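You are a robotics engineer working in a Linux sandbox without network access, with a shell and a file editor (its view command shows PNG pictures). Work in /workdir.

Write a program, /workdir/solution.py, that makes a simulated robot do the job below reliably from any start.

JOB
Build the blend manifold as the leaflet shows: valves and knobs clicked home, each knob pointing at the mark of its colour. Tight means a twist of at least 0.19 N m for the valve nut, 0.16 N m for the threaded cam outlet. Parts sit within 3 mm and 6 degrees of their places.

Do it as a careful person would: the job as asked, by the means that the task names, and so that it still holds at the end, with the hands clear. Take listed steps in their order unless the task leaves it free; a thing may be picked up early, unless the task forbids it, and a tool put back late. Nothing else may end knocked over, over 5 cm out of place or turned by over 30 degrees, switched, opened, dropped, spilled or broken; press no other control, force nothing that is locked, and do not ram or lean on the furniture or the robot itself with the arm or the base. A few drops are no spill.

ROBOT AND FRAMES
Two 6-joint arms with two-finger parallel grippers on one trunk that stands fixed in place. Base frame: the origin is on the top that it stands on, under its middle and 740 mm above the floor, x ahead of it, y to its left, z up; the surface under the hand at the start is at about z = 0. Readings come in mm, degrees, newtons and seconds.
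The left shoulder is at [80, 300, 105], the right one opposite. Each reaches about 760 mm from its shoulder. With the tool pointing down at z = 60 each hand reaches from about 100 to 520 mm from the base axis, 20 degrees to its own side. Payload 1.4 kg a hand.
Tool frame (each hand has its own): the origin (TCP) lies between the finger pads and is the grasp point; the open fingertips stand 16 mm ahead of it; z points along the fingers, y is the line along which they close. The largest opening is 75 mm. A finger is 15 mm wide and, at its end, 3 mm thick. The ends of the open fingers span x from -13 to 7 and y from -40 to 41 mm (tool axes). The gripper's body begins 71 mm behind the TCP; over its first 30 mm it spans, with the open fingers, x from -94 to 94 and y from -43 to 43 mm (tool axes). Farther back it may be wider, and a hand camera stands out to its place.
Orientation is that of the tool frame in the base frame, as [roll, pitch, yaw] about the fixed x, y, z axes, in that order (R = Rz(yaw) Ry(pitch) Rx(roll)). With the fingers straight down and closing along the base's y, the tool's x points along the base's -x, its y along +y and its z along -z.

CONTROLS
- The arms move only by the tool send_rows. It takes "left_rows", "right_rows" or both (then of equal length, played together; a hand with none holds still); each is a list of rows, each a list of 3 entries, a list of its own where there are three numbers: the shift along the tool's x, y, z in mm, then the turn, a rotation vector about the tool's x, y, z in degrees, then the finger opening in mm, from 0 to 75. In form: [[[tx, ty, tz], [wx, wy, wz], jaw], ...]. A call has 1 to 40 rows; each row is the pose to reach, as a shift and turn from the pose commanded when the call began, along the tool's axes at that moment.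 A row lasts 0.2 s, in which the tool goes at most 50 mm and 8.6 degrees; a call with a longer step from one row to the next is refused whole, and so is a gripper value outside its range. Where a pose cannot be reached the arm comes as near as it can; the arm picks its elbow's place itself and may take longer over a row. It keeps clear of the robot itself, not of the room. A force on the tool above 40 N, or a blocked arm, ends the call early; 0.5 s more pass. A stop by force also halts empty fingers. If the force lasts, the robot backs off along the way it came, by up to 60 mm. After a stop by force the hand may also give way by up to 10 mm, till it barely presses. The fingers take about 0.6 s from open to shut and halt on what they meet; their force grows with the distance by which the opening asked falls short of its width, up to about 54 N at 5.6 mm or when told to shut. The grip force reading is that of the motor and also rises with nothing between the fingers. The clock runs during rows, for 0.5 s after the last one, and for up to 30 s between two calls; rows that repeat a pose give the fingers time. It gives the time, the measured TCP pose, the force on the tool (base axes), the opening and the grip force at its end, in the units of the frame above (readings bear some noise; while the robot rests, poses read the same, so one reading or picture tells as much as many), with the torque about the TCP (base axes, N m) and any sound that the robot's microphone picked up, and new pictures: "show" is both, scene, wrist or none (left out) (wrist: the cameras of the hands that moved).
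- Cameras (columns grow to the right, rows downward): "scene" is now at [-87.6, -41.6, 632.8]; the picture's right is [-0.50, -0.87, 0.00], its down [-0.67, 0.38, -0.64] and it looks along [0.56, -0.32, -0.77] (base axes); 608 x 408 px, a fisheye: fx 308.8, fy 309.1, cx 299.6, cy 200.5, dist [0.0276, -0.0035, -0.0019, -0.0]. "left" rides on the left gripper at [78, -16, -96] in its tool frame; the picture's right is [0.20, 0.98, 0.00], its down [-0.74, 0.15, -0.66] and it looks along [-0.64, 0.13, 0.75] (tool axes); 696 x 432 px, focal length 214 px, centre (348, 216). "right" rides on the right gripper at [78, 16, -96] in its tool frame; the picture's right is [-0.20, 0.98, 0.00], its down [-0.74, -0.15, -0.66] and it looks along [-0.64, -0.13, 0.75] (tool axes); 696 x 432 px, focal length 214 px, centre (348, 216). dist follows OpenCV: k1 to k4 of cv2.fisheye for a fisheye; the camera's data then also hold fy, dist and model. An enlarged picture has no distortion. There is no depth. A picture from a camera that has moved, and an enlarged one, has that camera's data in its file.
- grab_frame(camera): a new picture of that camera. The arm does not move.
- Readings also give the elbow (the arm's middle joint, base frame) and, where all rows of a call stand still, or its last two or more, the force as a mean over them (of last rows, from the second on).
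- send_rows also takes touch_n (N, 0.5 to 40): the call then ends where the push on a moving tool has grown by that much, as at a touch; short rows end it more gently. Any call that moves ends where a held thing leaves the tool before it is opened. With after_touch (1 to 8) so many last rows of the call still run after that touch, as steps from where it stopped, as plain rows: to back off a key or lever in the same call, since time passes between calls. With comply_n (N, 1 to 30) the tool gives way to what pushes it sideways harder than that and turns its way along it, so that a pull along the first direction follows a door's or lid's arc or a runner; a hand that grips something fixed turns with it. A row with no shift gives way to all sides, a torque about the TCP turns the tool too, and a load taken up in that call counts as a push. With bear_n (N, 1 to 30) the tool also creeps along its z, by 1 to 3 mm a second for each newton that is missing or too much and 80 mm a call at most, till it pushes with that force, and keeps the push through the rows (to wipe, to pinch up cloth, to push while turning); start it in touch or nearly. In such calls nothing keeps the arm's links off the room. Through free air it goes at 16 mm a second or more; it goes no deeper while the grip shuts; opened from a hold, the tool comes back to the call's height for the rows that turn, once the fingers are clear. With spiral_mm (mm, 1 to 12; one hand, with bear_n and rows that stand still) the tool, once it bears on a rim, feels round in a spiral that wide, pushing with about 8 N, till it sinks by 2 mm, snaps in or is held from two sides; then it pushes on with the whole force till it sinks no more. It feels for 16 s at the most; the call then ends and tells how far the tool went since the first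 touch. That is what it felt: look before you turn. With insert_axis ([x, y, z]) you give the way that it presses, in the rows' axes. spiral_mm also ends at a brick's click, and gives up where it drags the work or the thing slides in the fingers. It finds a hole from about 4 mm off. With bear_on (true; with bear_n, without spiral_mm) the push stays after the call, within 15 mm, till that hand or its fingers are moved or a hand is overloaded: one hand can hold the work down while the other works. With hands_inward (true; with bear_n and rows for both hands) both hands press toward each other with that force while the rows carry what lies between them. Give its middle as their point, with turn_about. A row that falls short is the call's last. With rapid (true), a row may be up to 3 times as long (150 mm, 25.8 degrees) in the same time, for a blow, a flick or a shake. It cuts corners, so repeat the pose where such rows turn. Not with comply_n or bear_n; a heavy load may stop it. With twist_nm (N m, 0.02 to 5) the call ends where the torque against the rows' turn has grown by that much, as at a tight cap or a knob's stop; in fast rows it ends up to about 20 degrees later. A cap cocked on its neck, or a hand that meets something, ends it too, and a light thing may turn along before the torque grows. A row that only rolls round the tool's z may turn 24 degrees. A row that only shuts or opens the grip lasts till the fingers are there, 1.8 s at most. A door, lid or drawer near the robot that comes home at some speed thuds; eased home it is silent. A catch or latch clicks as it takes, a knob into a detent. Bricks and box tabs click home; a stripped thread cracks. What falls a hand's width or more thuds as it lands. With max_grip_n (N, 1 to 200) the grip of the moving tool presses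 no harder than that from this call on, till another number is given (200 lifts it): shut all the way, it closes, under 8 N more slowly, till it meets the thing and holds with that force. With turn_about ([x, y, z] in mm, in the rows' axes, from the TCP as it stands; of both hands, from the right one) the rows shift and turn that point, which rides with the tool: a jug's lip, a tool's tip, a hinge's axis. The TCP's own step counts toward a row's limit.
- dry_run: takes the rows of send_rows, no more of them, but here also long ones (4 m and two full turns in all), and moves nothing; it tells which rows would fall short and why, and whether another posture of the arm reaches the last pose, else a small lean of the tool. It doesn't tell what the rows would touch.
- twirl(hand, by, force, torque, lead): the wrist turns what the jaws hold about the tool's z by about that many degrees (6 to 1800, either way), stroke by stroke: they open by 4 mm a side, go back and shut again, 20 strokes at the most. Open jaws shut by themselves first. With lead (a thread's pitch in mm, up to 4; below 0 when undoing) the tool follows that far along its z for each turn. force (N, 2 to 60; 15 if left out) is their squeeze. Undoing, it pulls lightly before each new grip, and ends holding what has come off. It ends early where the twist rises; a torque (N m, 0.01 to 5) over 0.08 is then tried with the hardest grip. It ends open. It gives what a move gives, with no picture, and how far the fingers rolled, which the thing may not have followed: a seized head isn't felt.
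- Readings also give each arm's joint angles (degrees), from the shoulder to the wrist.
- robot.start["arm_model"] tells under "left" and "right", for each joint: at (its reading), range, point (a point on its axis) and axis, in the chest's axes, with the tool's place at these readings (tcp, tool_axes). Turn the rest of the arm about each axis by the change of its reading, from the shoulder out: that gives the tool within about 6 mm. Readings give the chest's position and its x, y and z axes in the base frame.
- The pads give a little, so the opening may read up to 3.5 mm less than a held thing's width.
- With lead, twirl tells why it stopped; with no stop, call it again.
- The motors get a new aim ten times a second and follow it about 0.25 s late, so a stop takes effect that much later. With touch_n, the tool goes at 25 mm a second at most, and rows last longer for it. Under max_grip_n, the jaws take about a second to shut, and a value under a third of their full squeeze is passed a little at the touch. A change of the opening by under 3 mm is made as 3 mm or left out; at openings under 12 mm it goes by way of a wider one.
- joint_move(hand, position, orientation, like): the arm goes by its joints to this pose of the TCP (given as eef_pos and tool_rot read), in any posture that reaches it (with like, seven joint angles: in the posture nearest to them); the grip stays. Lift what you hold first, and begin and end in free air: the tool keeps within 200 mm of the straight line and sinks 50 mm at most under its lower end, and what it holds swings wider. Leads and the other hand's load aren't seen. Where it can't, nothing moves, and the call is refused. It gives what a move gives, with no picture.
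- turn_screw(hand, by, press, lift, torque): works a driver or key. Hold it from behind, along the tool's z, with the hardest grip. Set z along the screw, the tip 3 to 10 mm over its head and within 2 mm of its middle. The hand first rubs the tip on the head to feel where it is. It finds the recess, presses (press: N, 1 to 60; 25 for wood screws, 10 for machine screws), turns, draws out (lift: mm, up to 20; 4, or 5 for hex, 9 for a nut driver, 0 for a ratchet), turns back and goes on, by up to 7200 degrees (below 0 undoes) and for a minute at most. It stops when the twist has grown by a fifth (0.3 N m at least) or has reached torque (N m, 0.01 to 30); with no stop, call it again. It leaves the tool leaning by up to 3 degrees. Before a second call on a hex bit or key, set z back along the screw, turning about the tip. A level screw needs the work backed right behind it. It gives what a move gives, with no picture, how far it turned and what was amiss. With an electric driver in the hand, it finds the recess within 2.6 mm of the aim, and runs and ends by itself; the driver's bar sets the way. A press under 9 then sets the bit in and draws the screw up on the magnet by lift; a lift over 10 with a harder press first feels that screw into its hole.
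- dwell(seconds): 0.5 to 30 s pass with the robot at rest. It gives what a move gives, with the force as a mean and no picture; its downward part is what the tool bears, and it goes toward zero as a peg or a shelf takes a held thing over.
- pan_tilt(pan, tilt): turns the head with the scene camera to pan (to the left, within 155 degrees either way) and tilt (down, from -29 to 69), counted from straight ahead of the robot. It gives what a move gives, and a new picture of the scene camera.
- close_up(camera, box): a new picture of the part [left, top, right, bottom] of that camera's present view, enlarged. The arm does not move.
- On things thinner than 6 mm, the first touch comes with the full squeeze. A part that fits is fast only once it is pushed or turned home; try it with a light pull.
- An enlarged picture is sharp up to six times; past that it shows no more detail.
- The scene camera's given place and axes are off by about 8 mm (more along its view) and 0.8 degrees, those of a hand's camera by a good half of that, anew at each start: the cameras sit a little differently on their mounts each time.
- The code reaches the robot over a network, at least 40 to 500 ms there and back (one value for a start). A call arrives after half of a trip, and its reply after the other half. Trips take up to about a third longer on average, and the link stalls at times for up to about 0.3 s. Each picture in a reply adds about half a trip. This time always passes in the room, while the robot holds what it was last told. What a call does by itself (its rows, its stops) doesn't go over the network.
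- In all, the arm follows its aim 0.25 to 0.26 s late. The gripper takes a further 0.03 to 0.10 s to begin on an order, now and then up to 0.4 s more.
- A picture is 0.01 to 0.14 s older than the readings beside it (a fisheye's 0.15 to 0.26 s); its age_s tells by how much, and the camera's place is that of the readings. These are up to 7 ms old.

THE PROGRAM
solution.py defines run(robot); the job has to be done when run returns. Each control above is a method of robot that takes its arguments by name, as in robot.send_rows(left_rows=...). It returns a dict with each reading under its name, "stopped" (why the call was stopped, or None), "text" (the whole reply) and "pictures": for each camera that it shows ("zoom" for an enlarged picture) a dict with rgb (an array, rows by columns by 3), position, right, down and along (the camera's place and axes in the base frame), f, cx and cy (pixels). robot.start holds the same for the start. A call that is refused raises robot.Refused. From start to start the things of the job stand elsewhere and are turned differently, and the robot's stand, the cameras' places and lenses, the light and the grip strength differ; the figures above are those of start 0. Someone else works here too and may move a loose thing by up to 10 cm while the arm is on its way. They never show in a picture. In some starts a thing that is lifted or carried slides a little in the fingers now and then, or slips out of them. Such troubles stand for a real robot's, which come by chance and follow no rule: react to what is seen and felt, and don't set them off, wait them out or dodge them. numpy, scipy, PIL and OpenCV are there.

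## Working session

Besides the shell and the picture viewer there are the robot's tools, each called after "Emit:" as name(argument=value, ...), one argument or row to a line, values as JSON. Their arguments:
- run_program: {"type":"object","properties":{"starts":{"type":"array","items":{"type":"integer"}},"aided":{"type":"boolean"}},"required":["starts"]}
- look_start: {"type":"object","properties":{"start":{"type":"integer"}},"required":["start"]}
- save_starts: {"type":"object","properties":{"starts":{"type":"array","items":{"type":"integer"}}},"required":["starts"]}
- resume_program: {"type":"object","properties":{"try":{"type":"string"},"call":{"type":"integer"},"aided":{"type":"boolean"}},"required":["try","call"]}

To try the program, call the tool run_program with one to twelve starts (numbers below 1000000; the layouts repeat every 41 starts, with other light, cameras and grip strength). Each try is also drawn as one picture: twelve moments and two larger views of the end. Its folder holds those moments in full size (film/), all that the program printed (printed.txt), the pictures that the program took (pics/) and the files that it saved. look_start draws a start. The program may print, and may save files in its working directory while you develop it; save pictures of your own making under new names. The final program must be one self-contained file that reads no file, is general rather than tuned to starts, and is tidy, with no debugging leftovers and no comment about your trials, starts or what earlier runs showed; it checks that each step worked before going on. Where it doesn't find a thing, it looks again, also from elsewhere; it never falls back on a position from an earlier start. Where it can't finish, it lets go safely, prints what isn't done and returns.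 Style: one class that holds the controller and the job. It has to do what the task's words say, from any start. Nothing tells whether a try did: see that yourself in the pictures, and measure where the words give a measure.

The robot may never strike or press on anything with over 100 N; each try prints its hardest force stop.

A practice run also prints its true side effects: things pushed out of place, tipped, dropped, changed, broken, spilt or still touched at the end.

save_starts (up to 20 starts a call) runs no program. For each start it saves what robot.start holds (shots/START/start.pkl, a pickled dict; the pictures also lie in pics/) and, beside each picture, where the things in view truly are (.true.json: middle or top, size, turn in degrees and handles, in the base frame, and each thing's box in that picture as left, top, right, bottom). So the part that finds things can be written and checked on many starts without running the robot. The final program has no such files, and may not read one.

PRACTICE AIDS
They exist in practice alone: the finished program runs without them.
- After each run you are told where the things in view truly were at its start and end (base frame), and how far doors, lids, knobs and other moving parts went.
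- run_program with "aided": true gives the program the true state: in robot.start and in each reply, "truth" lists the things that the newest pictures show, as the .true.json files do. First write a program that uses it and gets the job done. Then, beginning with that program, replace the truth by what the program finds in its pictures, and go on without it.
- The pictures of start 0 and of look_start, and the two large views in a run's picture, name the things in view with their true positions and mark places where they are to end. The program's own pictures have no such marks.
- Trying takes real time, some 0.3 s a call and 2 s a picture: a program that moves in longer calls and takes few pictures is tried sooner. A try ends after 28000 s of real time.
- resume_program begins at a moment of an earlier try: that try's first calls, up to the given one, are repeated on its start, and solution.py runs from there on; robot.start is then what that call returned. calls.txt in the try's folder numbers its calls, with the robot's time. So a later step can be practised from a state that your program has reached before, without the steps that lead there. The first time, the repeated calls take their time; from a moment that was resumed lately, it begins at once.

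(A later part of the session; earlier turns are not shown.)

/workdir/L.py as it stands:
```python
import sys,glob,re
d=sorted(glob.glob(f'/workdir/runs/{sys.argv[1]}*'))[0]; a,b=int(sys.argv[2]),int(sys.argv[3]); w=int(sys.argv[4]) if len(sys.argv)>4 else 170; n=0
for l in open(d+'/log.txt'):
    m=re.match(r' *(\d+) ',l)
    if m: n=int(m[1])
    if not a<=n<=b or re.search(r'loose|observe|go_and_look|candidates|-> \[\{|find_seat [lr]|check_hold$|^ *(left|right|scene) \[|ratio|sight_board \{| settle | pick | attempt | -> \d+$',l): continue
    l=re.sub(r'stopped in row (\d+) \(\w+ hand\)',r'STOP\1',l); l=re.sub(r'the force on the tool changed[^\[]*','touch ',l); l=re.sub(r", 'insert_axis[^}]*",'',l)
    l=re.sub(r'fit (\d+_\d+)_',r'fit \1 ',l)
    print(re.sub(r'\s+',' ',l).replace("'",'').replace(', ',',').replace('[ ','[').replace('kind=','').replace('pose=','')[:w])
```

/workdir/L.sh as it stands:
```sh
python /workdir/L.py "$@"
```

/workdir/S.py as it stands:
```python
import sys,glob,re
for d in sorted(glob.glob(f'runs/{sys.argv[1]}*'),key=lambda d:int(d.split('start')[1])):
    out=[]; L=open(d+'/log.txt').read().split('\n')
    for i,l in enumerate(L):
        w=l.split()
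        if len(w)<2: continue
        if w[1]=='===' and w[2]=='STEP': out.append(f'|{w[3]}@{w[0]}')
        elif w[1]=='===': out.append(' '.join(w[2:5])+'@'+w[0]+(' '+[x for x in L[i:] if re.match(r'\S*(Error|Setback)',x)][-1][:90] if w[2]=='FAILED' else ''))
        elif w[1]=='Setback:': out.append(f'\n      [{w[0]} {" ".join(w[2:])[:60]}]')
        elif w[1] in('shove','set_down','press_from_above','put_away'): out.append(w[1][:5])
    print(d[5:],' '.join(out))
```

Emit:
run_program(
  starts=[287,288,289,290,291,292,293,294,295,296,297,298],
)

```text
start 287: the program ran to its end; ended at 1722 s after 881 calls; force stops 0; side effects: none; picture: runs/080_start287/film.png
truly, at the start (base frame, mm): check ball middle [476.0, 63.0, 8.0], turned -139.0 degrees; metering valve middle [304.0, 201.0, 14.0], turned 130.0 degrees; valve nut middle [337.0, -437.0, 9.0], turned 37.0 degrees; blue knob middle [281.0, -708.0, 10.0], turned 76.0 degrees; metering valve middle [411.0, 132.0, 14.0], turned -174.0 degrees; valve nut middle [423.0, -329.0, 9.0], turned 15.0 degrees; yellow knob middle [194.0, -427.0, 10.0], turned 56.0 degrees; metering valve middle [301.0, 74.0, 23.0], turned -61.0 degrees; valve nut middle [242.0, -505.0, 9.0], turned -99.0 degrees; green knob middle [340.0, -527.0, 10.0], turned 165.0 degrees; threaded cam outlet middle [391.0, 203.0, 14.0], turned 97.0 degrees; manifold parts board middle [253.0, 111.0, 9.0], turned -95.0 degrees; leaflet middle [581.0, -203.0, 133.0], turned -90.0 degrees
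truly, at the end (base frame, mm): metering valve middle [300.0, -242.0, 70.0], turned 12.0 degrees; valve nut middle [300.0, -167.0, 60.0], turned 162.0 degrees; blue knob middle [295.0, -92.0, 90.0], turned -90.0 degrees; valve nut middle [300.0, -242.0, 60.0], turned 93.0 degrees; yellow knob middle [296.0, -167.0, 90.0], turned -91.0 degrees; metering valve middle [300.0, -167.0, 70.0], turned -81.0 degrees; valve nut middle [300.0, -92.0, 60.0], turned 86.0 degrees; green knob middle [295.0, -242.0, 90.0], turned -90.0 degrees; threaded cam outlet middle [300.0, -315.0, 59.0], turned 138.0 degrees

start 288: the program ran to its end; ended at 1666 s after 829 calls; force stops 0; side effects: none; picture: runs/080_start288/film.png
truly, at the start (base frame, mm): check ball middle [469.0, 109.0, 8.0], turned -34.0 degrees; check ball middle [479.0, -218.0, 8.0], turned 141.0 degrees; metering valve middle [418.0, 141.0, 14.0], turned 65.0 degrees; valve nut middle [454.0, -550.0, 9.0], turned 38.0 degrees; blue knob middle [474.0, -649.0, 10.0], turned -72.0 degrees; metering valve middle [425.0, 79.0, 14.0], turned -13.0 degrees; yellow knob middle [367.0, -589.0, 10.0], turned 26.0 degrees; metering valve middle [479.0, -55.0, 12.0], turned -88.0 degrees; valve nut middle [160.0, -724.0, 9.0], turned -14.0 degrees; green knob middle [192.0, -601.0, 10.0], turned 106.0 degrees; threaded cam outlet middle [237.0, 131.0, 14.0], turned -32.0 degrees; manifold parts board middle [330.0, 45.0, 9.0], turned -90.0 degrees
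truly, at the end (base frame, mm): metering valve middle [350.0, -142.0, 70.0], turned -69.0 degrees; valve nut middle [350.0, -217.0, 60.0], turned 78.0 degrees; blue knob middle [346.0, -142.0, 90.0], turned -91.0 degrees; metering valve middle [350.0, -217.0, 70.0], turned 156.0 degrees; valve nut middle [350.0, -292.0, 60.0], turned 176.0 degrees; yellow knob middle [345.0, -217.0, 90.0], turned -90.0 degrees; metering valve middle [350.0, -292.0, 70.0], turned -114.0 degrees; valve nut middle [350.0, -142.0, 60.0], turned -176.0 degrees; green knob middle [345.0, -292.0, 90.0], turned -90.0 degrees; threaded cam outlet middle [350.0, -365.0, 59.0], turned 135.0 degrees

start 289: the program ran to its end; ended at 1516 s after 788 calls; force stops 0; side effects: none; picture: runs/080_start289/film.png
truly, at the start (base frame, mm): check ball middle [472.0, 177.0, 8.0], turned -136.0 degrees; check ball middle [464.0, -46.0, 8.0], turned -146.0 degrees; metering valve middle [322.0, 151.0, 23.0], turned -114.0 degrees; blue knob middle [276.0, -647.0, 10.0], turned -68.0 degrees; metering valve middle [461.0, 72.0, 14.0], turned 87.0 degrees; valve nut middle [200.0, -333.0, 9.0], turned -88.0 degrees; yellow knob middle [439.0, -376.0, 10.0], turned -142.0 degrees; metering valve middle [362.0, 31.0, 16.0], turned 170.0 degrees; valve nut middle [466.0, -494.0, 9.0], turned -95.0 degrees; green knob middle [369.0, -456.0, 10.0], turned -174.0 degrees; threaded cam outlet middle [74.0, 141.0, 14.0], turned 99.0 degrees; manifold parts board middle [325.0, 160.0, 9.0], turned -89.0 degrees; leaflet middle [631.0, -131.0, 133.0], turned -87.0 degrees
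truly, at the end (base frame, mm): valve nut middle [350.0, -117.0, 60.0], turned 84.0 degrees; blue knob middle [345.0, -42.0, 90.0], turned -90.0 degrees; metering valve middle [350.0, -117.0, 70.0], turned 151.0 degrees; valve nut middle [350.0, -42.0, 60.0], turned 157.0 degrees; yellow knob middle [345.0, -117.0, 90.0], turned -90.0 degrees; metering valve middle [350.0, -192.0, 70.0], turned -134.0 degrees; valve nut middle [350.0, -192.0, 60.0], turned 32.0 degrees; green knob middle [345.0, -192.0, 90.0], turned -90.0 degrees; threaded cam outlet middle [350.0, -265.0, 59.0], turned 77.0 degrees

start 290: the program ran to its end; ended at 1602 s after 843 calls; force stops 0; side effects: none; picture: runs/080_start290/film.png
truly, at the start (base frame, mm): check ball middle [510.0, 191.0, 8.0], turned -131.0 degrees; metering valve middle [299.0, 214.0, 23.0], turned 160.0 degrees; valve nut middle [378.0, -491.0, 9.0], turned -87.0 degrees; blue knob middle [494.0, -495.0, 10.0], turned 3.0 degrees; metering valve middle [467.0, 147.0, 14.0], turned -55.0 degrees; valve nut middle [221.0, -251.0, 9.0], turned -165.0 degrees; yellow knob middle [422.0, -335.0, 10.0], turned -157.0 degrees; metering valve middle [446.0, 1.0, 14.0], turned 23.0 degrees; valve nut middle [262.0, -630.0, 9.0], turned 119.0 degrees; green knob middle [458.0, -405.0, 10.0], turned 27.0 degrees; threaded cam outlet middle [460.0, -236.0, 14.0], turned 36.0 degrees; manifold parts board middle [322.0, 181.0, 9.0], turned -111.0 degrees; leaflet middle [618.0, -109.0, 133.0], turned -89.0 degrees
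truly, at the end (base frame, mm): metering valve middle [350.0, -192.0, 70.0], turned -34.0 degrees; valve nut middle [350.0, -117.0, 60.0], turned 98.0 degrees; blue knob middle [345.0, -42.0, 90.0], turned -90.0 degrees; metering valve middle [350.0, -42.0, 70.0], turned 170.0 degrees; valve nut middle [350.0, -192.0, 60.0], turned -23.0 degrees; yellow knob middle [345.0, -117.0, 90.0], turned -90.0 degrees; metering valve middle [350.0, -117.0, 70.0], turned 180.0 degrees; valve nut middle [350.0, -42.0, 60.0], turned 3.0 degrees; green knob middle [345.0, -192.0, 90.0], turned -90.0 degrees; threaded cam outlet middle [350.0, -265.0, 59.0], turned 154.0 degrees

start 291: the program ran to its end; ended at 1617 s after 854 calls; force stops 0; side effects: none; picture: runs/080_start291/film.png
truly, at the start (base frame, mm): check ball middle [428.0, 139.0, 17.0], turned 17.0 degrees; check ball middle [438.0, -46.0, 8.0], turned 60.0 degrees; check ball middle [374.0, -72.0, 8.0], turned 135.0 degrees; metering valve middle [201.0, 225.0, 14.0], turned 2.0 degrees; valve nut middle [553.0, -395.0, 9.0], turned -126.0 degrees; blue knob middle [190.0, -534.0, 10.0], turned -129.0 degrees; metering valve middle [432.0, 182.0, 20.0], turned 34.0 degrees; valve nut middle [368.0, -344.0, 9.0], turned 35.0 degrees; yellow knob middle [470.0, -363.0, 10.0], turned -43.0 degrees; metering valve middle [218.0, 44.0, 14.0], turned -1.0 degrees; valve nut middle [510.0, -521.0, 9.0], turned -55.0 degrees; green knob middle [421.0, -467.0, 10.0], turned 52.0 degrees; threaded cam outlet middle [251.0, 296.0, 14.0], turned -15.0 degrees; manifold parts board middle [388.0, 159.0, 9.0], turned -95.0 degrees; leaflet middle [595.0, -95.0, 133.0], turned -93.0 degrees
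truly, at the end (base frame, mm): metering valve middle [300.0, -192.0, 70.0], turned -90.0 degrees; valve nut middle [300.0, -192.0, 60.0], turned 20.0 degrees; blue knob middle [295.0, -42.0, 90.0], turned -90.0 degrees; metering valve middle [300.0, -117.0, 70.0], turned 116.0 degrees; valve nut middle [300.0, -42.0, 60.0], turned -170.0 degrees; yellow knob middle [295.0, -117.0, 90.0], turned -90.0 degrees; valve nut middle [300.0, -117.0, 60.0], turned 26.0 degrees; green knob middle [295.0, -192.0, 90.0], turned -90.0 degrees; threaded cam outlet middle [300.0, -265.0, 59.0], turned 151.0 degrees

start 292: the program ran to its end; ended at 1821 s after 862 calls; force stops 0; side effects: none; picture: runs/080_start292/film.png
truly, at the start (base frame, mm): check ball middle [464.0, 44.0, 8.0], turned -35.0 degrees; check ball middle [490.0, 54.0, 8.0], turned 176.0 degrees; metering valve middle [313.0, 262.0, 12.0], turned 12.0 degrees; valve nut middle [173.0, -412.0, 9.0], turned -55.0 degrees; blue knob middle [563.0, -583.0, 10.0], turned 119.0 degrees; metering valve middle [414.0, 3.0, 12.0], turned -147.0 degrees; valve nut middle [210.0, -331.0, 9.0], turned 45.0 degrees; yellow knob middle [472.0, -412.0, 10.0], turned 15.0 degrees; metering valve middle [248.0, -40.0, 14.0], turned -53.0 degrees; valve nut middle [322.0, -536.0, 9.0], turned 54.0 degrees; green knob middle [397.0, -472.0, 10.0], turned -9.0 degrees; threaded cam outlet middle [485.0, 102.0, 14.0], turned 49.0 degrees; manifold parts board middle [294.0, 81.0, 9.0], turned -100.0 degrees
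truly, at the end (base frame, mm): metering valve middle [350.0, -217.0, 70.0], turned -10.0 degrees; valve nut middle [350.0, -142.0, 60.0], turned 98.0 degrees; blue knob middle [345.0, -142.0, 90.0], turned -90.0 degrees; metering valve middle [350.0, -292.0, 70.0], turned -154.0 degrees; valve nut middle [350.0, -217.0, 60.0], turned 64.0 degrees; yellow knob middle [345.0, -217.0, 90.0], turned -90.0 degrees; metering valve middle [350.0, -142.0, 70.0], turned -175.0 degrees; valve nut middle [350.0, -292.0, 60.0], turned -136.0 degrees; green knob middle [345.0, -292.0, 90.0], turned -90.0 degrees; threaded cam outlet middle [350.0, -365.0, 59.0], turned 136.0 degrees

start 293: the program ran to its end; ended at 1874 s after 836 calls; force stops 0; side effects: none; picture: runs/080_start293/film.png
truly, at the start (base frame, mm): check ball middle [378.0, 56.0, 17.0], turned 45.0 degrees; check ball middle [439.0, -160.0, 8.0], turned 148.0 degrees; metering valve middle [384.0, 196.0, 12.0], turned 88.0 degrees; valve nut middle [248.0, -293.0, 9.0], turned -3.0 degrees; blue knob middle [334.0, -682.0, 10.0], turned 46.0 degrees; metering valve middle [225.0, 40.0, 14.0], turned 69.0 degrees; valve nut middle [344.0, -542.0, 9.0], turned 76.0 degrees; yellow knob middle [231.0, -363.0, 10.0], turned -118.0 degrees; metering valve middle [277.0, -81.0, 12.0], turned 128.0 degrees; valve nut middle [471.0, -330.0, 9.0], turned 52.0 degrees; green knob middle [407.0, -477.0, 10.0], turned -105.0 degrees; threaded cam outlet middle [478.0, -252.0, 14.0], turned -80.0 degrees; manifold parts board middle [348.0, 63.0, 9.0], turned -104.0 degrees; leaflet middle [638.0, -143.0, 133.0], turned -91.0 degrees
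truly, at the end (base frame, mm): metering valve middle [350.0, -292.0, 70.0], turned 68.0 degrees; valve nut middle [350.0, -292.0, 60.0], turned 120.0 degrees; blue knob middle [345.0, -142.0, 90.0], turned -90.0 degrees; metering valve middle [350.0, -142.0, 70.0], turned 77.0 degrees; valve nut middle [350.0, -142.0, 60.0], turned -113.0 degrees; yellow knob middle [345.0, -217.0, 90.0], turned -90.0 degrees; metering valve middle [350.0, -217.0, 70.0], turned 114.0 degrees; valve nut middle [350.0, -217.0, 60.0], turned 158.0 degrees; green knob middle [345.0, -292.0, 90.0], turned -90.0 degrees; threaded cam outlet middle [350.0, -365.0, 59.0], turned 139.0 degrees

start 294: the program ran to its end; ended at 1832 s after 883 calls; force stops 0; side effects: none; picture: runs/080_start294/film.png
truly, at the start (base frame, mm): check ball middle [403.0, 162.0, 8.0], turned -73.0 degrees; check ball middle [466.0, -106.0, 8.0], turned -56.0 degrees; metering valve middle [141.0, 192.0, 14.0], turned 13.0 degrees; valve nut middle [329.0, -581.0, 9.0], turned -74.0 degrees; blue knob middle [314.0, -666.0, 10.0], turned -123.0 degrees; metering valve middle [272.0, 113.0, 14.0], turned -173.0 degrees; valve nut middle [214.0, -605.0, 9.0], turned 63.0 degrees; yellow knob middle [419.0, -484.0, 10.0], turned -125.0 degrees; metering valve middle [291.0, 7.0, 11.0], turned 104.0 degrees; green knob middle [370.0, -414.0, 10.0], turned -108.0 degrees; threaded cam outlet middle [406.0, -90.0, 14.0], turned -130.0 degrees; leaflet middle [602.0, -236.0, 133.0], turned -90.0 degrees; manifold parts board middle [189.0, 110.0, 9.0], turned -105.0 degrees
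truly, at the end (base frame, mm): metering valve middle [300.0, -242.0, 70.0], turned 157.0 degrees; valve nut middle [300.0, -92.0, 60.0], turned 127.0 degrees; blue knob middle [295.0, -92.0, 90.0], turned -90.0 degrees; metering valve middle [300.0, -167.0, 70.0], turned 132.0 degrees; valve nut middle [300.0, -167.0, 60.0], turned -129.0 degrees; yellow knob middle [295.0, -167.0, 90.0], turned -90.0 degrees; valve nut middle [300.0, -242.0, 60.0], turned -133.0 degrees; green knob middle [295.0, -242.0, 90.0], turned -90.0 degrees; threaded cam outlet middle [300.0, -315.0, 59.0], turned 138.0 degrees

start 295: the program ran to its end; ended at 1534 s after 823 calls; force stops 0; side effects: none; picture: runs/080_start295/film.png
truly, at the start (base frame, mm): metering valve middle [358.0, 197.0, 11.0], turned -124.0 degrees; valve nut middle [217.0, -285.0, 9.0], turned -106.0 degrees; blue knob middle [502.0, -615.0, 10.0], turned -165.0 degrees; metering valve middle [258.0, -9.0, 16.0], turned -131.0 degrees; valve nut middle [452.0, -420.0, 9.0], turned 94.0 degrees; yellow knob middle [515.0, -524.0, 10.0], turned -64.0 degrees; metering valve middle [348.0, -65.0, 12.0], turned -17.0 degrees; valve nut middle [235.0, -656.0, 9.0], turned 14.0 degrees; green knob middle [273.0, -565.0, 10.0], turned -167.0 degrees; threaded cam outlet middle [393.0, 211.0, 14.0], turned -50.0 degrees; leaflet middle [660.0, -277.0, 133.0], turned -92.0 degrees; manifold parts board middle [330.0, 45.0, 9.0], turned -90.0 degrees
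truly, at the end (base frame, mm): metering valve middle [350.0, -292.0, 70.0], turned -19.0 degrees; valve nut middle [350.0, -217.0, 60.0], turned 20.0 degrees; blue knob middle [345.0, -142.0, 90.0], turned -90.0 degrees; metering valve middle [350.0, -142.0, 70.0], turned -100.0 degrees; valve nut middle [350.0, -292.0, 60.0], turned -139.0 degrees; yellow knob middle [345.0, -217.0, 90.0], turned -90.0 degrees; metering valve middle [350.0, -217.0, 70.0], turned 169.0 degrees; valve nut middle [350.0, -142.0, 60.0], turned -175.0 degrees; green knob middle [346.0, -292.0, 90.0], turned -91.0 degrees; threaded cam outlet middle [350.0, -365.0, 59.0], turned 135.0 degrees

start 296: the program ran to its end; ended at 1802 s after 970 calls; force stops 0; side effects: none; picture: runs/080_start296/film.png
truly, at the start (base frame, mm): check ball middle [509.0, 18.0, 8.0], turned 176.0 degrees; check ball middle [506.0, -123.0, 8.0], turned -114.0 degrees; metering valve middle [213.0, 175.0, 14.0], turned -105.0 degrees; valve nut middle [459.0, -312.0, 9.0], turned 123.0 degrees; blue knob middle [322.0, -432.0, 10.0], turned -34.0 degrees; metering valve middle [396.0, 162.0, 32.0], turned 89.0 degrees; valve nut middle [190.0, -346.0, 9.0], turned -102.0 degrees; yellow knob middle [398.0, -374.0, 10.0], turned 87.0 degrees; metering valve middle [326.0, 37.0, 14.0], turned -164.0 degrees; valve nut middle [305.0, -525.0, 9.0], turned 58.0 degrees; green knob middle [467.0, -382.0, 10.0], turned 53.0 degrees; threaded cam outlet middle [495.0, -46.0, 14.0], turned 17.0 degrees; manifold parts board middle [368.0, 162.0, 9.0], turned -91.0 degrees; leaflet middle [650.0, -144.0, 133.0], turned -92.0 degrees
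truly, at the end (base frame, mm): metering valve middle [350.0, -42.0, 70.0], turned 168.0 degrees; valve nut middle [350.0, -192.0, 60.0], turned -67.0 degrees; blue knob middle [345.0, -42.0, 90.0], turned -90.0 degrees; metering valve middle [350.0, -117.0, 70.0], turned -150.0 degrees; valve nut middle [350.0, -42.0, 60.0], turned 157.0 degrees; yellow knob middle [345.0, -117.0, 90.0], turned -90.0 degrees; metering valve middle [350.0, -192.0, 70.0], turned -16.0 degrees; valve nut middle [350.0, -117.0, 60.0], turned -102.0 degrees; green knob middle [346.0, -192.0, 90.0], turned -91.0 degrees; threaded cam outlet middle [350.0, -265.0, 59.0], turned 170.0 degrees

start 297: the program ran to its end; ended at 1842 s after 1047 calls; force stops 0; side effects: none; picture: runs/080_start297/film.png
truly, at the start (base frame, mm): check ball middle [236.0, 323.0, 8.0], turned -72.0 degrees; metering valve middle [331.0, 309.0, 14.0], turned -23.0 degrees; valve nut middle [154.0, -176.0, 9.0], turned -149.0 degrees; blue knob middle [401.0, -490.0, 10.0], turned 112.0 degrees; metering valve middle [371.0, 220.0, 14.0], turned -58.0 degrees; yellow knob middle [189.0, -274.0, 10.0], turned -124.0 degrees; metering valve middle [472.0, 165.0, 12.0], turned 138.0 degrees; valve nut middle [174.0, -513.0, 9.0], turned -72.0 degrees; green knob middle [380.0, -401.0, 10.0], turned -83.0 degrees; threaded cam outlet middle [378.0, -37.0, 14.0], turned 32.0 degrees; leaflet middle [579.0, -185.0, 133.0], turned -80.0 degrees; manifold parts board middle [230.0, 169.0, 9.0], turned -63.0 degrees
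truly, at the end (base frame, mm): valve nut middle [300.0, -67.0, 60.0], turned -127.0 degrees; blue knob middle [296.0, 8.0, 90.0], turned -90.0 degrees; valve nut middle [300.0, -142.0, 60.0], turned -58.0 degrees; yellow knob middle [296.0, -67.0, 90.0], turned -91.0 degrees; metering valve middle [300.0, -142.0, 70.0], turned 158.0 degrees; valve nut middle [300.0, 8.0, 60.0], turned 169.0 degrees; green knob middle [295.0, -142.0, 90.0], turned -90.0 degrees; threaded cam outlet middle [300.0, -215.0, 59.0], turned -132.0 degrees

start 298: the program ran to its end; ended at 1731 s after 865 calls; force stops 0; side effects: none; picture: runs/080_start298/film.png
truly, at the start (base frame, mm): check ball middle [349.0, 186.0, 8.0], turned 40.0 degrees; check ball middle [257.0, -342.0, 8.0], turned -105.0 degrees; metering valve middle [455.0, 104.0, 14.0], turned -156.0 degrees; valve nut middle [165.0, -435.0, 9.0], turned -98.0 degrees; blue knob middle [397.0, -656.0, 10.0], turned -113.0 degrees; metering valve middle [439.0, -5.0, 12.0], turned -173.0 degrees; valve nut middle [254.0, -742.0, 9.0], turned -163.0 degrees; yellow knob middle [474.0, -459.0, 10.0], turned 58.0 degrees; metering valve middle [345.0, -9.0, 12.0], turned -81.0 degrees; valve nut middle [164.0, -358.0, 9.0], turned 98.0 degrees; green knob middle [506.0, -578.0, 10.0], turned 144.0 degrees; threaded cam outlet middle [483.0, -180.0, 14.0], turned 64.0 degrees; manifold parts board middle [201.0, -7.0, 9.0], turned -91.0 degrees; leaflet middle [650.0, -282.0, 133.0], turned -87.0 degrees
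truly, at the end (base frame, mm): metering valve middle [350.0, -142.0, 70.0], turned 143.0 degrees; valve nut middle [350.0, -142.0, 60.0], turned -137.0 degrees; blue knob middle [345.0, -142.0, 90.0], turned -90.0 degrees; metering valve middle [350.0, -292.0, 70.0], turned -140.0 degrees; valve nut middle [350.0, -217.0, 60.0], turned -81.0 degrees; yellow knob middle [345.0, -217.0, 90.0], turned -90.0 degrees; metering valve middle [350.0, -217.0, 70.0], turned 34.0 degrees; valve nut middle [350.0, -292.0, 60.0], turned 62.0 degrees; green knob middle [345.0, -292.0, 90.0], turned -90.0 degrees; threaded cam outlet middle [350.0, -365.0, 59.0], turned 138.0 degrees
```

```bash
cd /workdir; python S.py 080 2>&1 | sed 's/set_d//g; s/|[0-9]*@[0-9]*//g; s/  */ /g' | cut -c1-150; grep -c VALUEERROR runs/080*/log.txt | grep -v ":0"; grep AT_PLATE runs/080*/log.txt | sed 's/runs.080_//; s/ \+/ /g' | cut -c1-120 | head
```

```text
080_start287 
 [238 there is no clear way.] put_a put_a put_a DONE real 1431@879
080_start288 DONE real 1399@827
080_start289 DONE real 1267@786
080_start290 DONE real 1352@841
080_start291 
 [187 the valve slipped in the fingers.] DONE real 1304@852
080_start292 DONE real 1478@860
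080_start293 DONE real 1516@834
080_start294 
 [706 the green is no longer where it was.] DONE real 1532@881
080_start295 DONE real 1325@821
080_start296 
 [317 the valve slipped in the fingers.] DONE real 1541@968
080_start297 
 [627 the nut does not go onto its seat.] put_a DONE real 1571@1045
080_start298 
 [676 the green is no longer where it was.] DONE real 1409@863
start289/log.txt: 277 AT_PLATE 0277_106_valve at_plate right [355.4 34.3 16.5] t70 h-107
```

Emit:
run_program(
  starts=[299,300,301,302,303,304,305,306,307,308,309,310],
)

```text
start 299: the program ran to its end; ended at 1810 s after 814 calls; force stops 0; side effects: none; picture: runs/081_start299/film.png
truly, at the start (base frame, mm): check ball middle [430.0, 1.0, 8.0], turned -120.0 degrees; check ball middle [380.0, -119.0, 8.0], turned 144.0 degrees; metering valve middle [211.0, 176.0, 14.0], turned -41.0 degrees; valve nut middle [195.0, -310.0, 9.0], turned -162.0 degrees; blue knob middle [283.0, -689.0, 10.0], turned 81.0 degrees; metering valve middle [398.0, 151.0, 14.0], turned -172.0 degrees; valve nut middle [122.0, -598.0, 9.0], turned -70.0 degrees; yellow knob middle [285.0, -482.0, 10.0], turned 136.0 degrees; metering valve middle [180.0, 53.0, 23.0], turned -32.0 degrees; valve nut middle [201.0, -668.0, 9.0], turned 28.0 degrees; green knob middle [306.0, -567.0, 10.0], turned -9.0 degrees; threaded cam outlet middle [426.0, -295.0, 14.0], turned -59.0 degrees; leaflet middle [592.0, -182.0, 133.0], turned -91.0 degrees; manifold parts board middle [210.0, 82.0, 9.0], turned -78.0 degrees
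truly, at the end (base frame, mm): metering valve middle [300.0, -167.0, 70.0], turned 135.0 degrees; valve nut middle [300.0, -242.0, 60.0], turned -170.0 degrees; blue knob middle [295.0, -92.0, 90.0], turned -90.0 degrees; metering valve middle [300.0, -92.0, 70.0], turned 129.0 degrees; valve nut middle [300.0, -92.0, 60.0], turned -167.0 degrees; yellow knob middle [295.0, -167.0, 90.0], turned -90.0 degrees; metering valve middle [300.0, -242.0, 70.0], turned 146.0 degrees; valve nut middle [300.0, -167.0, 60.0], turned -130.0 degrees; green knob middle [295.0, -242.0, 90.0], turned -90.0 degrees; threaded cam outlet middle [300.0, -315.0, 59.0], turned 138.0 degrees

start 300: the program ran to its end; ended at 1519 s after 859 calls; force stops 0; side effects: none; picture: runs/081_start300/film.png
truly, at the start (base frame, mm): check ball middle [486.0, 54.0, 8.0], turned 14.0 degrees; check ball middle [399.0, -164.0, 8.0], turned 59.0 degrees; metering valve middle [320.0, 235.0, 14.0], turned 118.0 degrees; valve nut middle [453.0, -534.0, 9.0], turned -154.0 degrees; blue knob middle [184.0, -593.0, 10.0], turned -56.0 degrees; metering valve middle [401.0, 146.0, 14.0], turned -126.0 degrees; valve nut middle [207.0, -294.0, 9.0], turned 67.0 degrees; metering valve middle [240.0, -4.0, 12.0], turned 126.0 degrees; valve nut middle [412.0, -428.0, 9.0], turned 125.0 degrees; green knob middle [356.0, -569.0, 10.0], turned 96.0 degrees; threaded cam outlet middle [201.0, -110.0, 14.0], turned -118.0 degrees; leaflet middle [595.0, -189.0, 133.0], turned -86.0 degrees; manifold parts board middle [149.0, 62.0, 9.0], turned -121.0 degrees
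truly, at the end (base frame, mm): metering valve middle [300.0, -167.0, 70.0], turned 78.0 degrees; valve nut middle [300.0, -167.0, 60.0], turned -87.0 degrees; blue knob middle [295.0, -92.0, 90.0], turned -90.0 degrees; valve nut middle [300.0, -242.0, 60.0], turned -137.0 degrees; yellow knob middle [295.0, -167.0, 90.0], turned -90.0 degrees; metering valve middle [300.0, -242.0, 70.0], turned -143.0 degrees; valve nut middle [300.0, -92.0, 60.0], turned -81.0 degrees; green knob middle [295.0, -242.0, 90.0], turned -90.0 degrees; threaded cam outlet middle [300.0, -315.0, 59.0], turned 139.0 degrees

start 301: the program ran to its end; ended at 1563 s after 836 calls; force stops 0; side effects: none; picture: runs/081_start301/film.png
truly, at the start (base frame, mm): check ball middle [452.0, -99.0, 8.0], turned -172.0 degrees; check ball middle [336.0, 217.0, 8.0], turned 74.0 degrees; check ball middle [424.0, -57.0, 8.0], turned -62.0 degrees; metering valve middle [234.0, 250.0, 12.0], turned -81.0 degrees; valve nut middle [170.0, -241.0, 9.0], turned -150.0 degrees; blue knob middle [428.0, -567.0, 10.0], turned -42.0 degrees; metering valve middle [364.0, 149.0, 11.0], turned 88.0 degrees; valve nut middle [251.0, -468.0, 9.0], turned 17.0 degrees; yellow knob middle [411.0, -332.0, 10.0], turned -112.0 degrees; metering valve middle [450.0, 83.0, 12.0], turned -94.0 degrees; valve nut middle [212.0, -364.0, 9.0], turned 56.0 degrees; green knob middle [410.0, -464.0, 10.0], turned -37.0 degrees; threaded cam outlet middle [373.0, -56.0, 14.0], turned -4.0 degrees; leaflet middle [607.0, -278.0, 133.0], turned -92.0 degrees; manifold parts board middle [238.0, 86.0, 9.0], turned -93.0 degrees
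truly, at the end (base frame, mm): metering valve middle [300.0, -242.0, 70.0], turned 79.0 degrees; valve nut middle [300.0, -242.0, 60.0], turned 160.0 degrees; blue knob middle [295.0, -92.0, 90.0], turned -90.0 degrees; valve nut middle [300.0, -92.0, 60.0], turned -161.0 degrees; yellow knob middle [295.0, -167.0, 90.0], turned -90.0 degrees; metering valve middle [300.0, -167.0, 70.0], turned 171.0 degrees; valve nut middle [300.0, -167.0, 60.0], turned 63.0 degrees; green knob middle [295.0, -242.0, 90.0], turned -90.0 degrees; threaded cam outlet middle [300.0, -315.0, 59.0], turned 140.0 degrees

start 302: the program ran to its end; ended at 1797 s after 912 calls; force stops 0; side effects: none; picture: runs/081_start302/film.png
truly, at the start (base frame, mm): check ball middle [158.0, -41.0, 8.0], turned -141.0 degrees; check ball middle [157.0, 204.0, 8.0], turned 36.0 degrees; metering valve middle [238.0, 145.0, 11.0], turned -38.0 degrees; valve nut middle [323.0, -329.0, 9.0], turned 167.0 degrees; blue knob middle [685.0, -473.0, 10.0], turned -116.0 degrees; metering valve middle [274.0, 163.0, 14.0], turned 47.0 degrees; valve nut middle [689.0, -383.0, 9.0], turned -140.0 degrees; yellow knob middle [613.0, -216.0, 10.0], turned 26.0 degrees; metering valve middle [373.0, 131.0, 12.0], turned -17.0 degrees; valve nut middle [393.0, -421.0, 9.0], turned -38.0 degrees; green knob middle [690.0, -294.0, 10.0], turned 74.0 degrees; threaded cam outlet middle [384.0, 202.0, 14.0], turned 32.0 degrees; manifold parts board middle [211.0, 33.0, 9.0], turned -44.0 degrees; leaflet middle [647.0, 10.0, 133.0], turned -38.0 degrees
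truly, at the end (base frame, mm): metering valve middle [348.0, -65.0, 70.0], turned -11.0 degrees; valve nut middle [348.0, -65.0, 60.0], turned -51.0 degrees; blue knob middle [345.0, -68.0, 90.0], turned -45.0 degrees; metering valve middle [401.0, -118.0, 70.0], turned -1.0 degrees; valve nut middle [454.0, -171.0, 60.0], turned -74.0 degrees; yellow knob middle [398.0, -121.0, 90.0], turned -46.0 degrees; metering valve middle [454.0, -171.0, 70.0], turned -116.0 degrees; valve nut middle [401.0, -118.0, 60.0], turned 74.0 degrees; green knob middle [451.0, -174.0, 90.0], turned -45.0 degrees; threaded cam outlet middle [506.0, -223.0, 59.0], turned 165.0 degrees

start 303: the program ran to its end; ended at 1734 s after 873 calls; force stops 0; side effects: none; picture: runs/081_start303/film.png
truly, at the start (base frame, mm): check ball middle [381.0, 48.0, 8.0], turned 178.0 degrees; check ball middle [515.0, 152.0, 8.0], turned -38.0 degrees; check ball middle [406.0, 241.0, 8.0], turned 35.0 degrees; metering valve middle [235.0, 165.0, 14.0], turned -9.0 degrees; valve nut middle [236.0, -123.0, 9.0], turned -51.0 degrees; blue knob middle [182.0, -460.0, 10.0], turned -159.0 degrees; metering valve middle [371.0, 133.0, 32.0], turned 102.0 degrees; valve nut middle [428.0, -498.0, 9.0], turned 38.0 degrees; yellow knob middle [449.0, -354.0, 10.0], turned 79.0 degrees; metering valve middle [329.0, 43.0, 18.0], turned -94.0 degrees; valve nut middle [256.0, -371.0, 9.0], turned -92.0 degrees; green knob middle [349.0, -373.0, 10.0], turned 91.0 degrees; threaded cam outlet middle [491.0, 74.0, 14.0], turned 69.0 degrees; leaflet middle [606.0, -238.0, 133.0], turned -87.0 degrees; manifold parts board middle [343.0, 128.0, 9.0], turned -78.0 degrees
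truly, at the end (base frame, mm): metering valve middle [350.0, -192.0, 70.0], turned 144.0 degrees; valve nut middle [350.0, -117.0, 60.0], turned 57.0 degrees; blue knob middle [345.0, -42.0, 90.0], turned -90.0 degrees; metering valve middle [350.0, -117.0, 70.0], turned 101.0 degrees; valve nut middle [350.0, -192.0, 60.0], turned 172.0 degrees; yellow knob middle [345.0, -117.0, 90.0], turned -90.0 degrees; metering valve middle [350.0, -42.0, 70.0], turned -172.0 degrees; valve nut middle [350.0, -42.0, 60.0], turned 19.0 degrees; green knob middle [345.0, -192.0, 90.0], turned -90.0 degrees; threaded cam outlet middle [350.0, -265.0, 59.0], turned 155.0 degrees

start 304: the program ran to its end; ended at 1759 s after 840 calls; force stops 0; side effects: none; picture: runs/081_start304/film.png
truly, at the start (base frame, mm): check ball middle [458.0, 128.0, 8.0], turned 78.0 degrees; check ball middle [513.0, -99.0, 8.0], turned -88.0 degrees; metering valve middle [523.0, 62.0, 14.0], turned 140.0 degrees; valve nut middle [359.0, -589.0, 9.0], turned 80.0 degrees; blue knob middle [346.0, -656.0, 10.0], turned -69.0 degrees; metering valve middle [514.0, 3.0, 14.0], turned -17.0 degrees; valve nut middle [504.0, -328.0, 9.0], turned 123.0 degrees; yellow knob middle [428.0, -494.0, 10.0], turned -152.0 degrees; metering valve middle [496.0, -159.0, 12.0], turned -65.0 degrees; valve nut middle [107.0, -424.0, 9.0], turned -37.0 degrees; green knob middle [528.0, -510.0, 10.0], turned 4.0 degrees; threaded cam outlet middle [547.0, 137.0, 14.0], turned -20.0 degrees; leaflet middle [666.0, -209.0, 133.0], turned -90.0 degrees; manifold parts board middle [234.0, 55.0, 9.0], turned -112.0 degrees
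truly, at the end (base frame, mm): metering valve middle [350.0, -292.0, 70.0], turned -86.0 degrees; valve nut middle [350.0, -142.0, 60.0], turned -81.0 degrees; blue knob middle [345.0, -142.0, 90.0], turned -90.0 degrees; metering valve middle [350.0, -217.0, 70.0], turned 169.0 degrees; valve nut middle [350.0, -217.0, 60.0], turned -98.0 degrees; yellow knob middle [345.0, -217.0, 90.0], turned -90.0 degrees; metering valve middle [350.0, -142.0, 70.0], turned 153.0 degrees; valve nut middle [350.0, -292.0, 60.0], turned -43.0 degrees; green knob middle [345.0, -292.0, 90.0], turned -90.0 degrees; threaded cam outlet middle [350.0, -365.0, 59.0], turned 138.0 degrees

start 305: the program ran to its end; ended at 1376 s after 764 calls; force stops 0; side effects: none; picture: runs/081_start305/film.png
truly, at the start (base frame, mm): check ball middle [468.0, -79.0, 8.0], turned 142.0 degrees; check ball middle [168.0, 172.0, 17.0], turned 36.0 degrees; metering valve middle [281.0, 159.0, 16.0], turned 40.0 degrees; valve nut middle [237.0, -548.0, 9.0], turned 137.0 degrees; blue knob middle [290.0, -630.0, 10.0], turned 127.0 degrees; metering valve middle [426.0, 77.0, 14.0], turned 129.0 degrees; valve nut middle [409.0, -233.0, 9.0], turned -123.0 degrees; yellow knob middle [323.0, -487.0, 10.0], turned 138.0 degrees; metering valve middle [382.0, -59.0, 12.0], turned -72.0 degrees; valve nut middle [439.0, -358.0, 9.0], turned 28.0 degrees; green knob middle [387.0, -462.0, 10.0], turned 177.0 degrees; threaded cam outlet middle [434.0, 164.0, 14.0], turned -57.0 degrees; leaflet middle [596.0, -161.0, 133.0], turned -91.0 degrees; manifold parts board middle [232.0, 119.0, 9.0], turned -61.0 degrees
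truly, at the end (base frame, mm): metering valve middle [300.0, -167.0, 70.0], turned 161.0 degrees; valve nut middle [300.0, -92.0, 60.0], turned -39.0 degrees; blue knob middle [295.0, -92.0, 90.0], turned -90.0 degrees; metering valve middle [300.0, -92.0, 70.0], turned 39.0 degrees; valve nut middle [300.0, -242.0, 60.0], turned -179.0 degrees; yellow knob middle [295.0, -167.0, 90.0], turned -90.0 degrees; metering valve middle [300.0, -242.0, 70.0], turned 116.0 degrees; valve nut middle [300.0, -167.0, 60.0], turned 141.0 degrees; green knob middle [295.0, -242.0, 90.0], turned -90.0 degrees; threaded cam outlet middle [300.0, -315.0, 59.0], turned 151.0 degrees

start 306: the program ran to its end; ended at 1708 s after 904 calls; force stops 0; side effects: none; picture: runs/081_start306/film.png
truly, at the start (base frame, mm): check ball middle [465.0, 67.0, 8.0], turned -104.0 degrees; check ball middle [199.0, 307.0, 8.0], turned 113.0 degrees; metering valve middle [371.0, 315.0, 14.0], turned -19.0 degrees; valve nut middle [441.0, -138.0, 9.0], turned -163.0 degrees; blue knob middle [294.0, -380.0, 10.0], turned 49.0 degrees; metering valve middle [447.0, 194.0, 14.0], turned -77.0 degrees; valve nut middle [404.0, -241.0, 9.0], turned 77.0 degrees; yellow knob middle [231.0, -314.0, 10.0], turned -89.0 degrees; metering valve middle [368.0, 120.0, 12.0], turned -123.0 degrees; valve nut middle [152.0, -480.0, 9.0], turned -169.0 degrees; green knob middle [438.0, -337.0, 10.0], turned 38.0 degrees; threaded cam outlet middle [434.0, 125.0, 14.0], turned -149.0 degrees; manifold parts board middle [280.0, 195.0, 9.0], turned -90.0 degrees; leaflet middle [604.0, -83.0, 133.0], turned -92.0 degrees
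truly, at the end (base frame, mm): valve nut middle [300.0, -142.0, 60.0], turned -52.0 degrees; blue knob middle [295.0, 8.0, 90.0], turned -90.0 degrees; metering valve middle [300.0, -142.0, 70.0], turned 171.0 degrees; valve nut middle [300.0, -67.0, 60.0], turned -116.0 degrees; yellow knob middle [295.0, -67.0, 90.0], turned -90.0 degrees; valve nut middle [300.0, 8.0, 60.0], turned 16.0 degrees; green knob middle [295.0, -142.0, 90.0], turned -90.0 degrees; threaded cam outlet middle [300.0, -215.0, 59.0], turned 81.0 degrees

start 307: the program ran to its end; ended at 1820 s after 858 calls; force stops 0; side effects: none; picture: runs/081_start307/film.png
truly, at the start (base frame, mm): check ball middle [442.0, 141.0, 8.0], turned 75.0 degrees; metering valve middle [355.0, 237.0, 14.0], turned 172.0 degrees; valve nut middle [384.0, -138.0, 9.0], turned -163.0 degrees; blue knob middle [134.0, -591.0, 10.0], turned -114.0 degrees; metering valve middle [400.0, 161.0, 12.0], turned 107.0 degrees; valve nut middle [28.0, -483.0, 9.0], turned -141.0 degrees; yellow knob middle [399.0, -397.0, 10.0], turned -147.0 degrees; metering valve middle [459.0, 28.0, 12.0], turned -15.0 degrees; valve nut middle [267.0, -432.0, 9.0], turned -119.0 degrees; green knob middle [288.0, -518.0, 10.0], turned 114.0 degrees; threaded cam outlet middle [116.0, 167.0, 14.0], turned 33.0 degrees; leaflet middle [583.0, -244.0, 133.0], turned -97.0 degrees; manifold parts board middle [312.0, 89.0, 9.0], turned -75.0 degrees
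truly, at the end (base frame, mm): metering valve middle [300.0, -167.0, 70.0], turned 128.0 degrees; valve nut middle [300.0, -167.0, 60.0], turned -157.0 degrees; blue knob middle [295.0, -92.0, 90.0], turned -90.0 degrees; valve nut middle [300.0, -242.0, 60.0], turned 47.0 degrees; yellow knob middle [295.0, -167.0, 90.0], turned -90.0 degrees; metering valve middle [300.0, -242.0, 70.0], turned 167.0 degrees; valve nut middle [300.0, -92.0, 60.0], turned 50.0 degrees; green knob middle [295.0, -242.0, 90.0], turned -90.0 degrees; threaded cam outlet middle [300.0, -315.0, 59.0], turned 141.0 degrees

start 308: the program ran to its end; ended at 1823 s after 899 calls; force stops 0; side effects: none; picture: runs/081_start308/film.png
truly, at the start (base frame, mm): check ball middle [460.0, -68.0, 8.0], turned -167.0 degrees; check ball middle [519.0, 153.0, 8.0], turned 170.0 degrees; metering valve middle [230.0, 209.0, 14.0], turned -55.0 degrees; valve nut middle [489.0, -211.0, 9.0], turned -119.0 degrees; blue knob middle [188.0, -550.0, 10.0], turned 145.0 degrees; metering valve middle [216.0, 150.0, 14.0], turned -19.0 degrees; valve nut middle [353.0, -532.0, 9.0], turned 9.0 degrees; yellow knob middle [412.0, -363.0, 10.0], turned -151.0 degrees; metering valve middle [195.0, 41.0, 14.0], turned 162.0 degrees; valve nut middle [182.0, -156.0, 9.0], turned -49.0 degrees; green knob middle [294.0, -430.0, 10.0], turned -135.0 degrees; threaded cam outlet middle [465.0, 37.0, 14.0], turned 67.0 degrees; manifold parts board middle [330.0, 145.0, 9.0], turned -90.0 degrees; leaflet middle [641.0, -159.0, 133.0], turned -92.0 degrees
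truly, at the end (base frame, mm): metering valve middle [350.0, -117.0, 70.0], turned -92.0 degrees; valve nut middle [350.0, -192.0, 60.0], turned -39.0 degrees; blue knob middle [345.0, -42.0, 90.0], turned -90.0 degrees; metering valve middle [350.0, -42.0, 70.0], turned 81.0 degrees; valve nut middle [350.0, -117.0, 60.0], turned 153.0 degrees; yellow knob middle [345.0, -117.0, 90.0], turned -90.0 degrees; metering valve middle [350.0, -192.0, 70.0], turned 164.0 degrees; valve nut middle [350.0, -42.0, 60.0], turned -2.0 degrees; green knob middle [346.0, -192.0, 90.0], turned -91.0 degrees; threaded cam outlet middle [350.0, -265.0, 59.0], turned 151.0 degrees

start 309: the program ran to its end; ended at 1828 s after 886 calls; force stops 0; side effects: none; picture: runs/081_start309/film.png
truly, at the start (base frame, mm): check ball middle [379.0, -145.0, 8.0], turned 21.0 degrees; metering valve middle [97.0, 8.0, 21.0], turned 124.0 degrees; valve nut middle [230.0, -649.0, 9.0], turned -159.0 degrees; blue knob middle [132.0, -661.0, 10.0], turned 75.0 degrees; metering valve middle [395.0, 28.0, 14.0], turned 39.0 degrees; valve nut middle [483.0, -621.0, 9.0], turned -156.0 degrees; yellow knob middle [264.0, -522.0, 10.0], turned -25.0 degrees; metering valve middle [200.0, -98.0, 20.0], turned -135.0 degrees; valve nut middle [407.0, -471.0, 9.0], turned 163.0 degrees; green knob middle [25.0, -441.0, 10.0], turned 82.0 degrees; threaded cam outlet middle [551.0, -38.0, 14.0], turned 165.0 degrees; leaflet middle [598.0, -309.0, 133.0], turned -91.0 degrees; manifold parts board middle [167.0, -34.0, 9.0], turned -57.0 degrees
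truly, at the end (base frame, mm): metering valve middle [300.0, -342.0, 70.0], turned -123.0 degrees; valve nut middle [300.0, -192.0, 60.0], turned 12.0 degrees; blue knob middle [295.0, -192.0, 90.0], turned -90.0 degrees; metering valve middle [300.0, -192.0, 70.0], turned 146.0 degrees; valve nut middle [300.0, -267.0, 60.0], turned -57.0 degrees; yellow knob middle [296.0, -267.0, 90.0], turned -91.0 degrees; metering valve middle [300.0, -267.0, 70.0], turned 168.0 degrees; valve nut middle [300.0, -342.0, 60.0], turned -71.0 degrees; green knob middle [295.0, -342.0, 90.0], turned -90.0 degrees; threaded cam outlet middle [300.0, -415.0, 59.0], turned 123.0 degrees

start 310: the program ran to its end; ended at 1868 s after 831 calls; force stops 0; side effects: none; picture: runs/081_start310/film.png
truly, at the start (base frame, mm): check ball middle [506.0, 178.0, 8.0], turned -128.0 degrees; check ball middle [435.0, 115.0, 8.0], turned -78.0 degrees; metering valve middle [409.0, 188.0, 12.0], turned 91.0 degrees; valve nut middle [527.0, -513.0, 9.0], turned -68.0 degrees; blue knob middle [275.0, -417.0, 10.0], turned 53.0 degrees; metering valve middle [188.0, 189.0, 14.0], turned 142.0 degrees; valve nut middle [184.0, -309.0, 9.0], turned 27.0 degrees; yellow knob middle [489.0, -406.0, 10.0], turned 18.0 degrees; metering valve middle [174.0, 46.0, 12.0], turned 87.0 degrees; valve nut middle [231.0, -210.0, 9.0], turned -122.0 degrees; threaded cam outlet middle [222.0, -115.0, 14.0], turned -105.0 degrees; manifold parts board middle [260.0, 161.0, 9.0], turned -123.0 degrees; leaflet middle [633.0, -188.0, 133.0], turned -88.0 degrees
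truly, at the end (base frame, mm): metering valve middle [350.0, -192.0, 70.0], turned -179.0 degrees; valve nut middle [350.0, -192.0, 60.0], turned -15.0 degrees; blue knob middle [345.0, -42.0, 90.0], turned -90.0 degrees; metering valve middle [350.0, -117.0, 70.0], turned 138.0 degrees; valve nut middle [350.0, -42.0, 60.0], turned -116.0 degrees; yellow knob middle [346.0, -117.0, 90.0], turned -91.0 degrees; valve nut middle [350.0, -117.0, 60.0], turned -20.0 degrees; green knob middle [345.0, -192.0, 90.0], turned -90.0 degrees; threaded cam outlet middle [350.0, -265.0, 59.0], turned 153.0 degrees
```

```bash
cd /workdir; python S.py 081 2>&1 | sed 's/set_d//g; s/|[0-9]*@[0-9]*//g; s/  */ /g' | cut -c1-150; grep -c VALUEERROR runs/081*/log.txt | grep -v ":0"; grep AT_PLATE runs/081*/log.txt | sed 's/runs.081_//; s/ \+/ /g' | cut -c1-120 | head -5; sh L.sh 080_start287 225 275 130 | grep -vE "sight_board|^ *[0-9]+ \. |fit " | cut -c1-125 | head -30
```

```text
081_start299 DONE real 1456@812
081_start300 
 [245 a move was stopped: the arm fell short.] put_a DONE real 1373@857
081_start301 DONE real 1338@834
081_start302 DONE real 1528@910
081_start303 
 [211 the valve slipped in the fingers.] DONE real 1472@871
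081_start304 
 [228 the valve is no longer where it was.] DONE real 1492@838
081_start305 
 [686 the outlet does not sit right.] DONE real 1238@762
081_start306 
 [658 there is no room to hold the blue that way.] put_a DONE real 1444@902
081_start307 DONE real 1551@856
081_start308 
 [381 the nut is no longer where it was.] DONE real 1528@897
081_start309 DONE real 1516@884
081_start310 
 [682 the fingers met something on the way to the green.] DONE real 1537@829
 231 -> {valve [403.3 111.9 16.8] t70 h-148} 
 231 plan {valve [403.3 111.9 16.8] t70 h-148} 37.50 
 231 -> {hand=right hold=[-3.5 -0. 15.2] t140 h-0 stage=[130. -90. 22.5] t0 h0 cost=8.16} 
 232 last_look {valve [403.3 111.9 16.8] t70 h-148} right [{nut [240.8 -502.3 9.4] t0 h0} {blue [276.2 -702.8 9.3] t0 h-20} {
 233 -> [-0.4 -1.4 -0.2] 
 238 set_down [130. -90. 22.5] t0 h0 
 238 SETBACK there is no clear way 
 238 Setback: there is no clear way. 
 238 recover 
 239 put_away 
 239 set_down [140. -80. 22.5] t0 h0 
 239 SETBACK there is no clear way 
 240 put_away 
 240 set_down [130. -90. 22.5] t0 h0 
 240 SETBACK there is no clear way 
 241 put_away 
 241 set_down [120. -100. 22.5] t0 h0 
 241 SETBACK there is no clear way 
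 242 examine valve 37.50 
 245 bring valve 37.50 None 
 245 survey 
 262 plan {valve [374.9 -0. 11.3] t110 h145} 37.50 
 262 -> {hand=right hold=[4.6 -0. 11. ] t90 h-180 stage=[130. -570. 16.] t72 h180 cost=12.03} 
 262 inspect {valve [374.9 -0. 11.3] t110 h145} right 
 266 -> {valve [374.9 -1.2 11.2] t111 h144} 
 266 plan {valve [374.9 -1.2 11.2] t111 h144} 37.50 
 266 -> {hand=right hold=[4.6 -0. 11. ] t90 h-180 stage=[110. -630. 16.] t72 h180 cost=11.66} 
 267 last_look {valve [374.9 -1.2 11.2] t111 h144} right [{outlet [388.3 204.1 14.3] t98 h8} {nut [240.9 -502.4 9.3] t0 h0} {
 268 -> [-0.5 1.1 -0.1] 
 273 set_down [110. -630. 16.] t72 h180 
```

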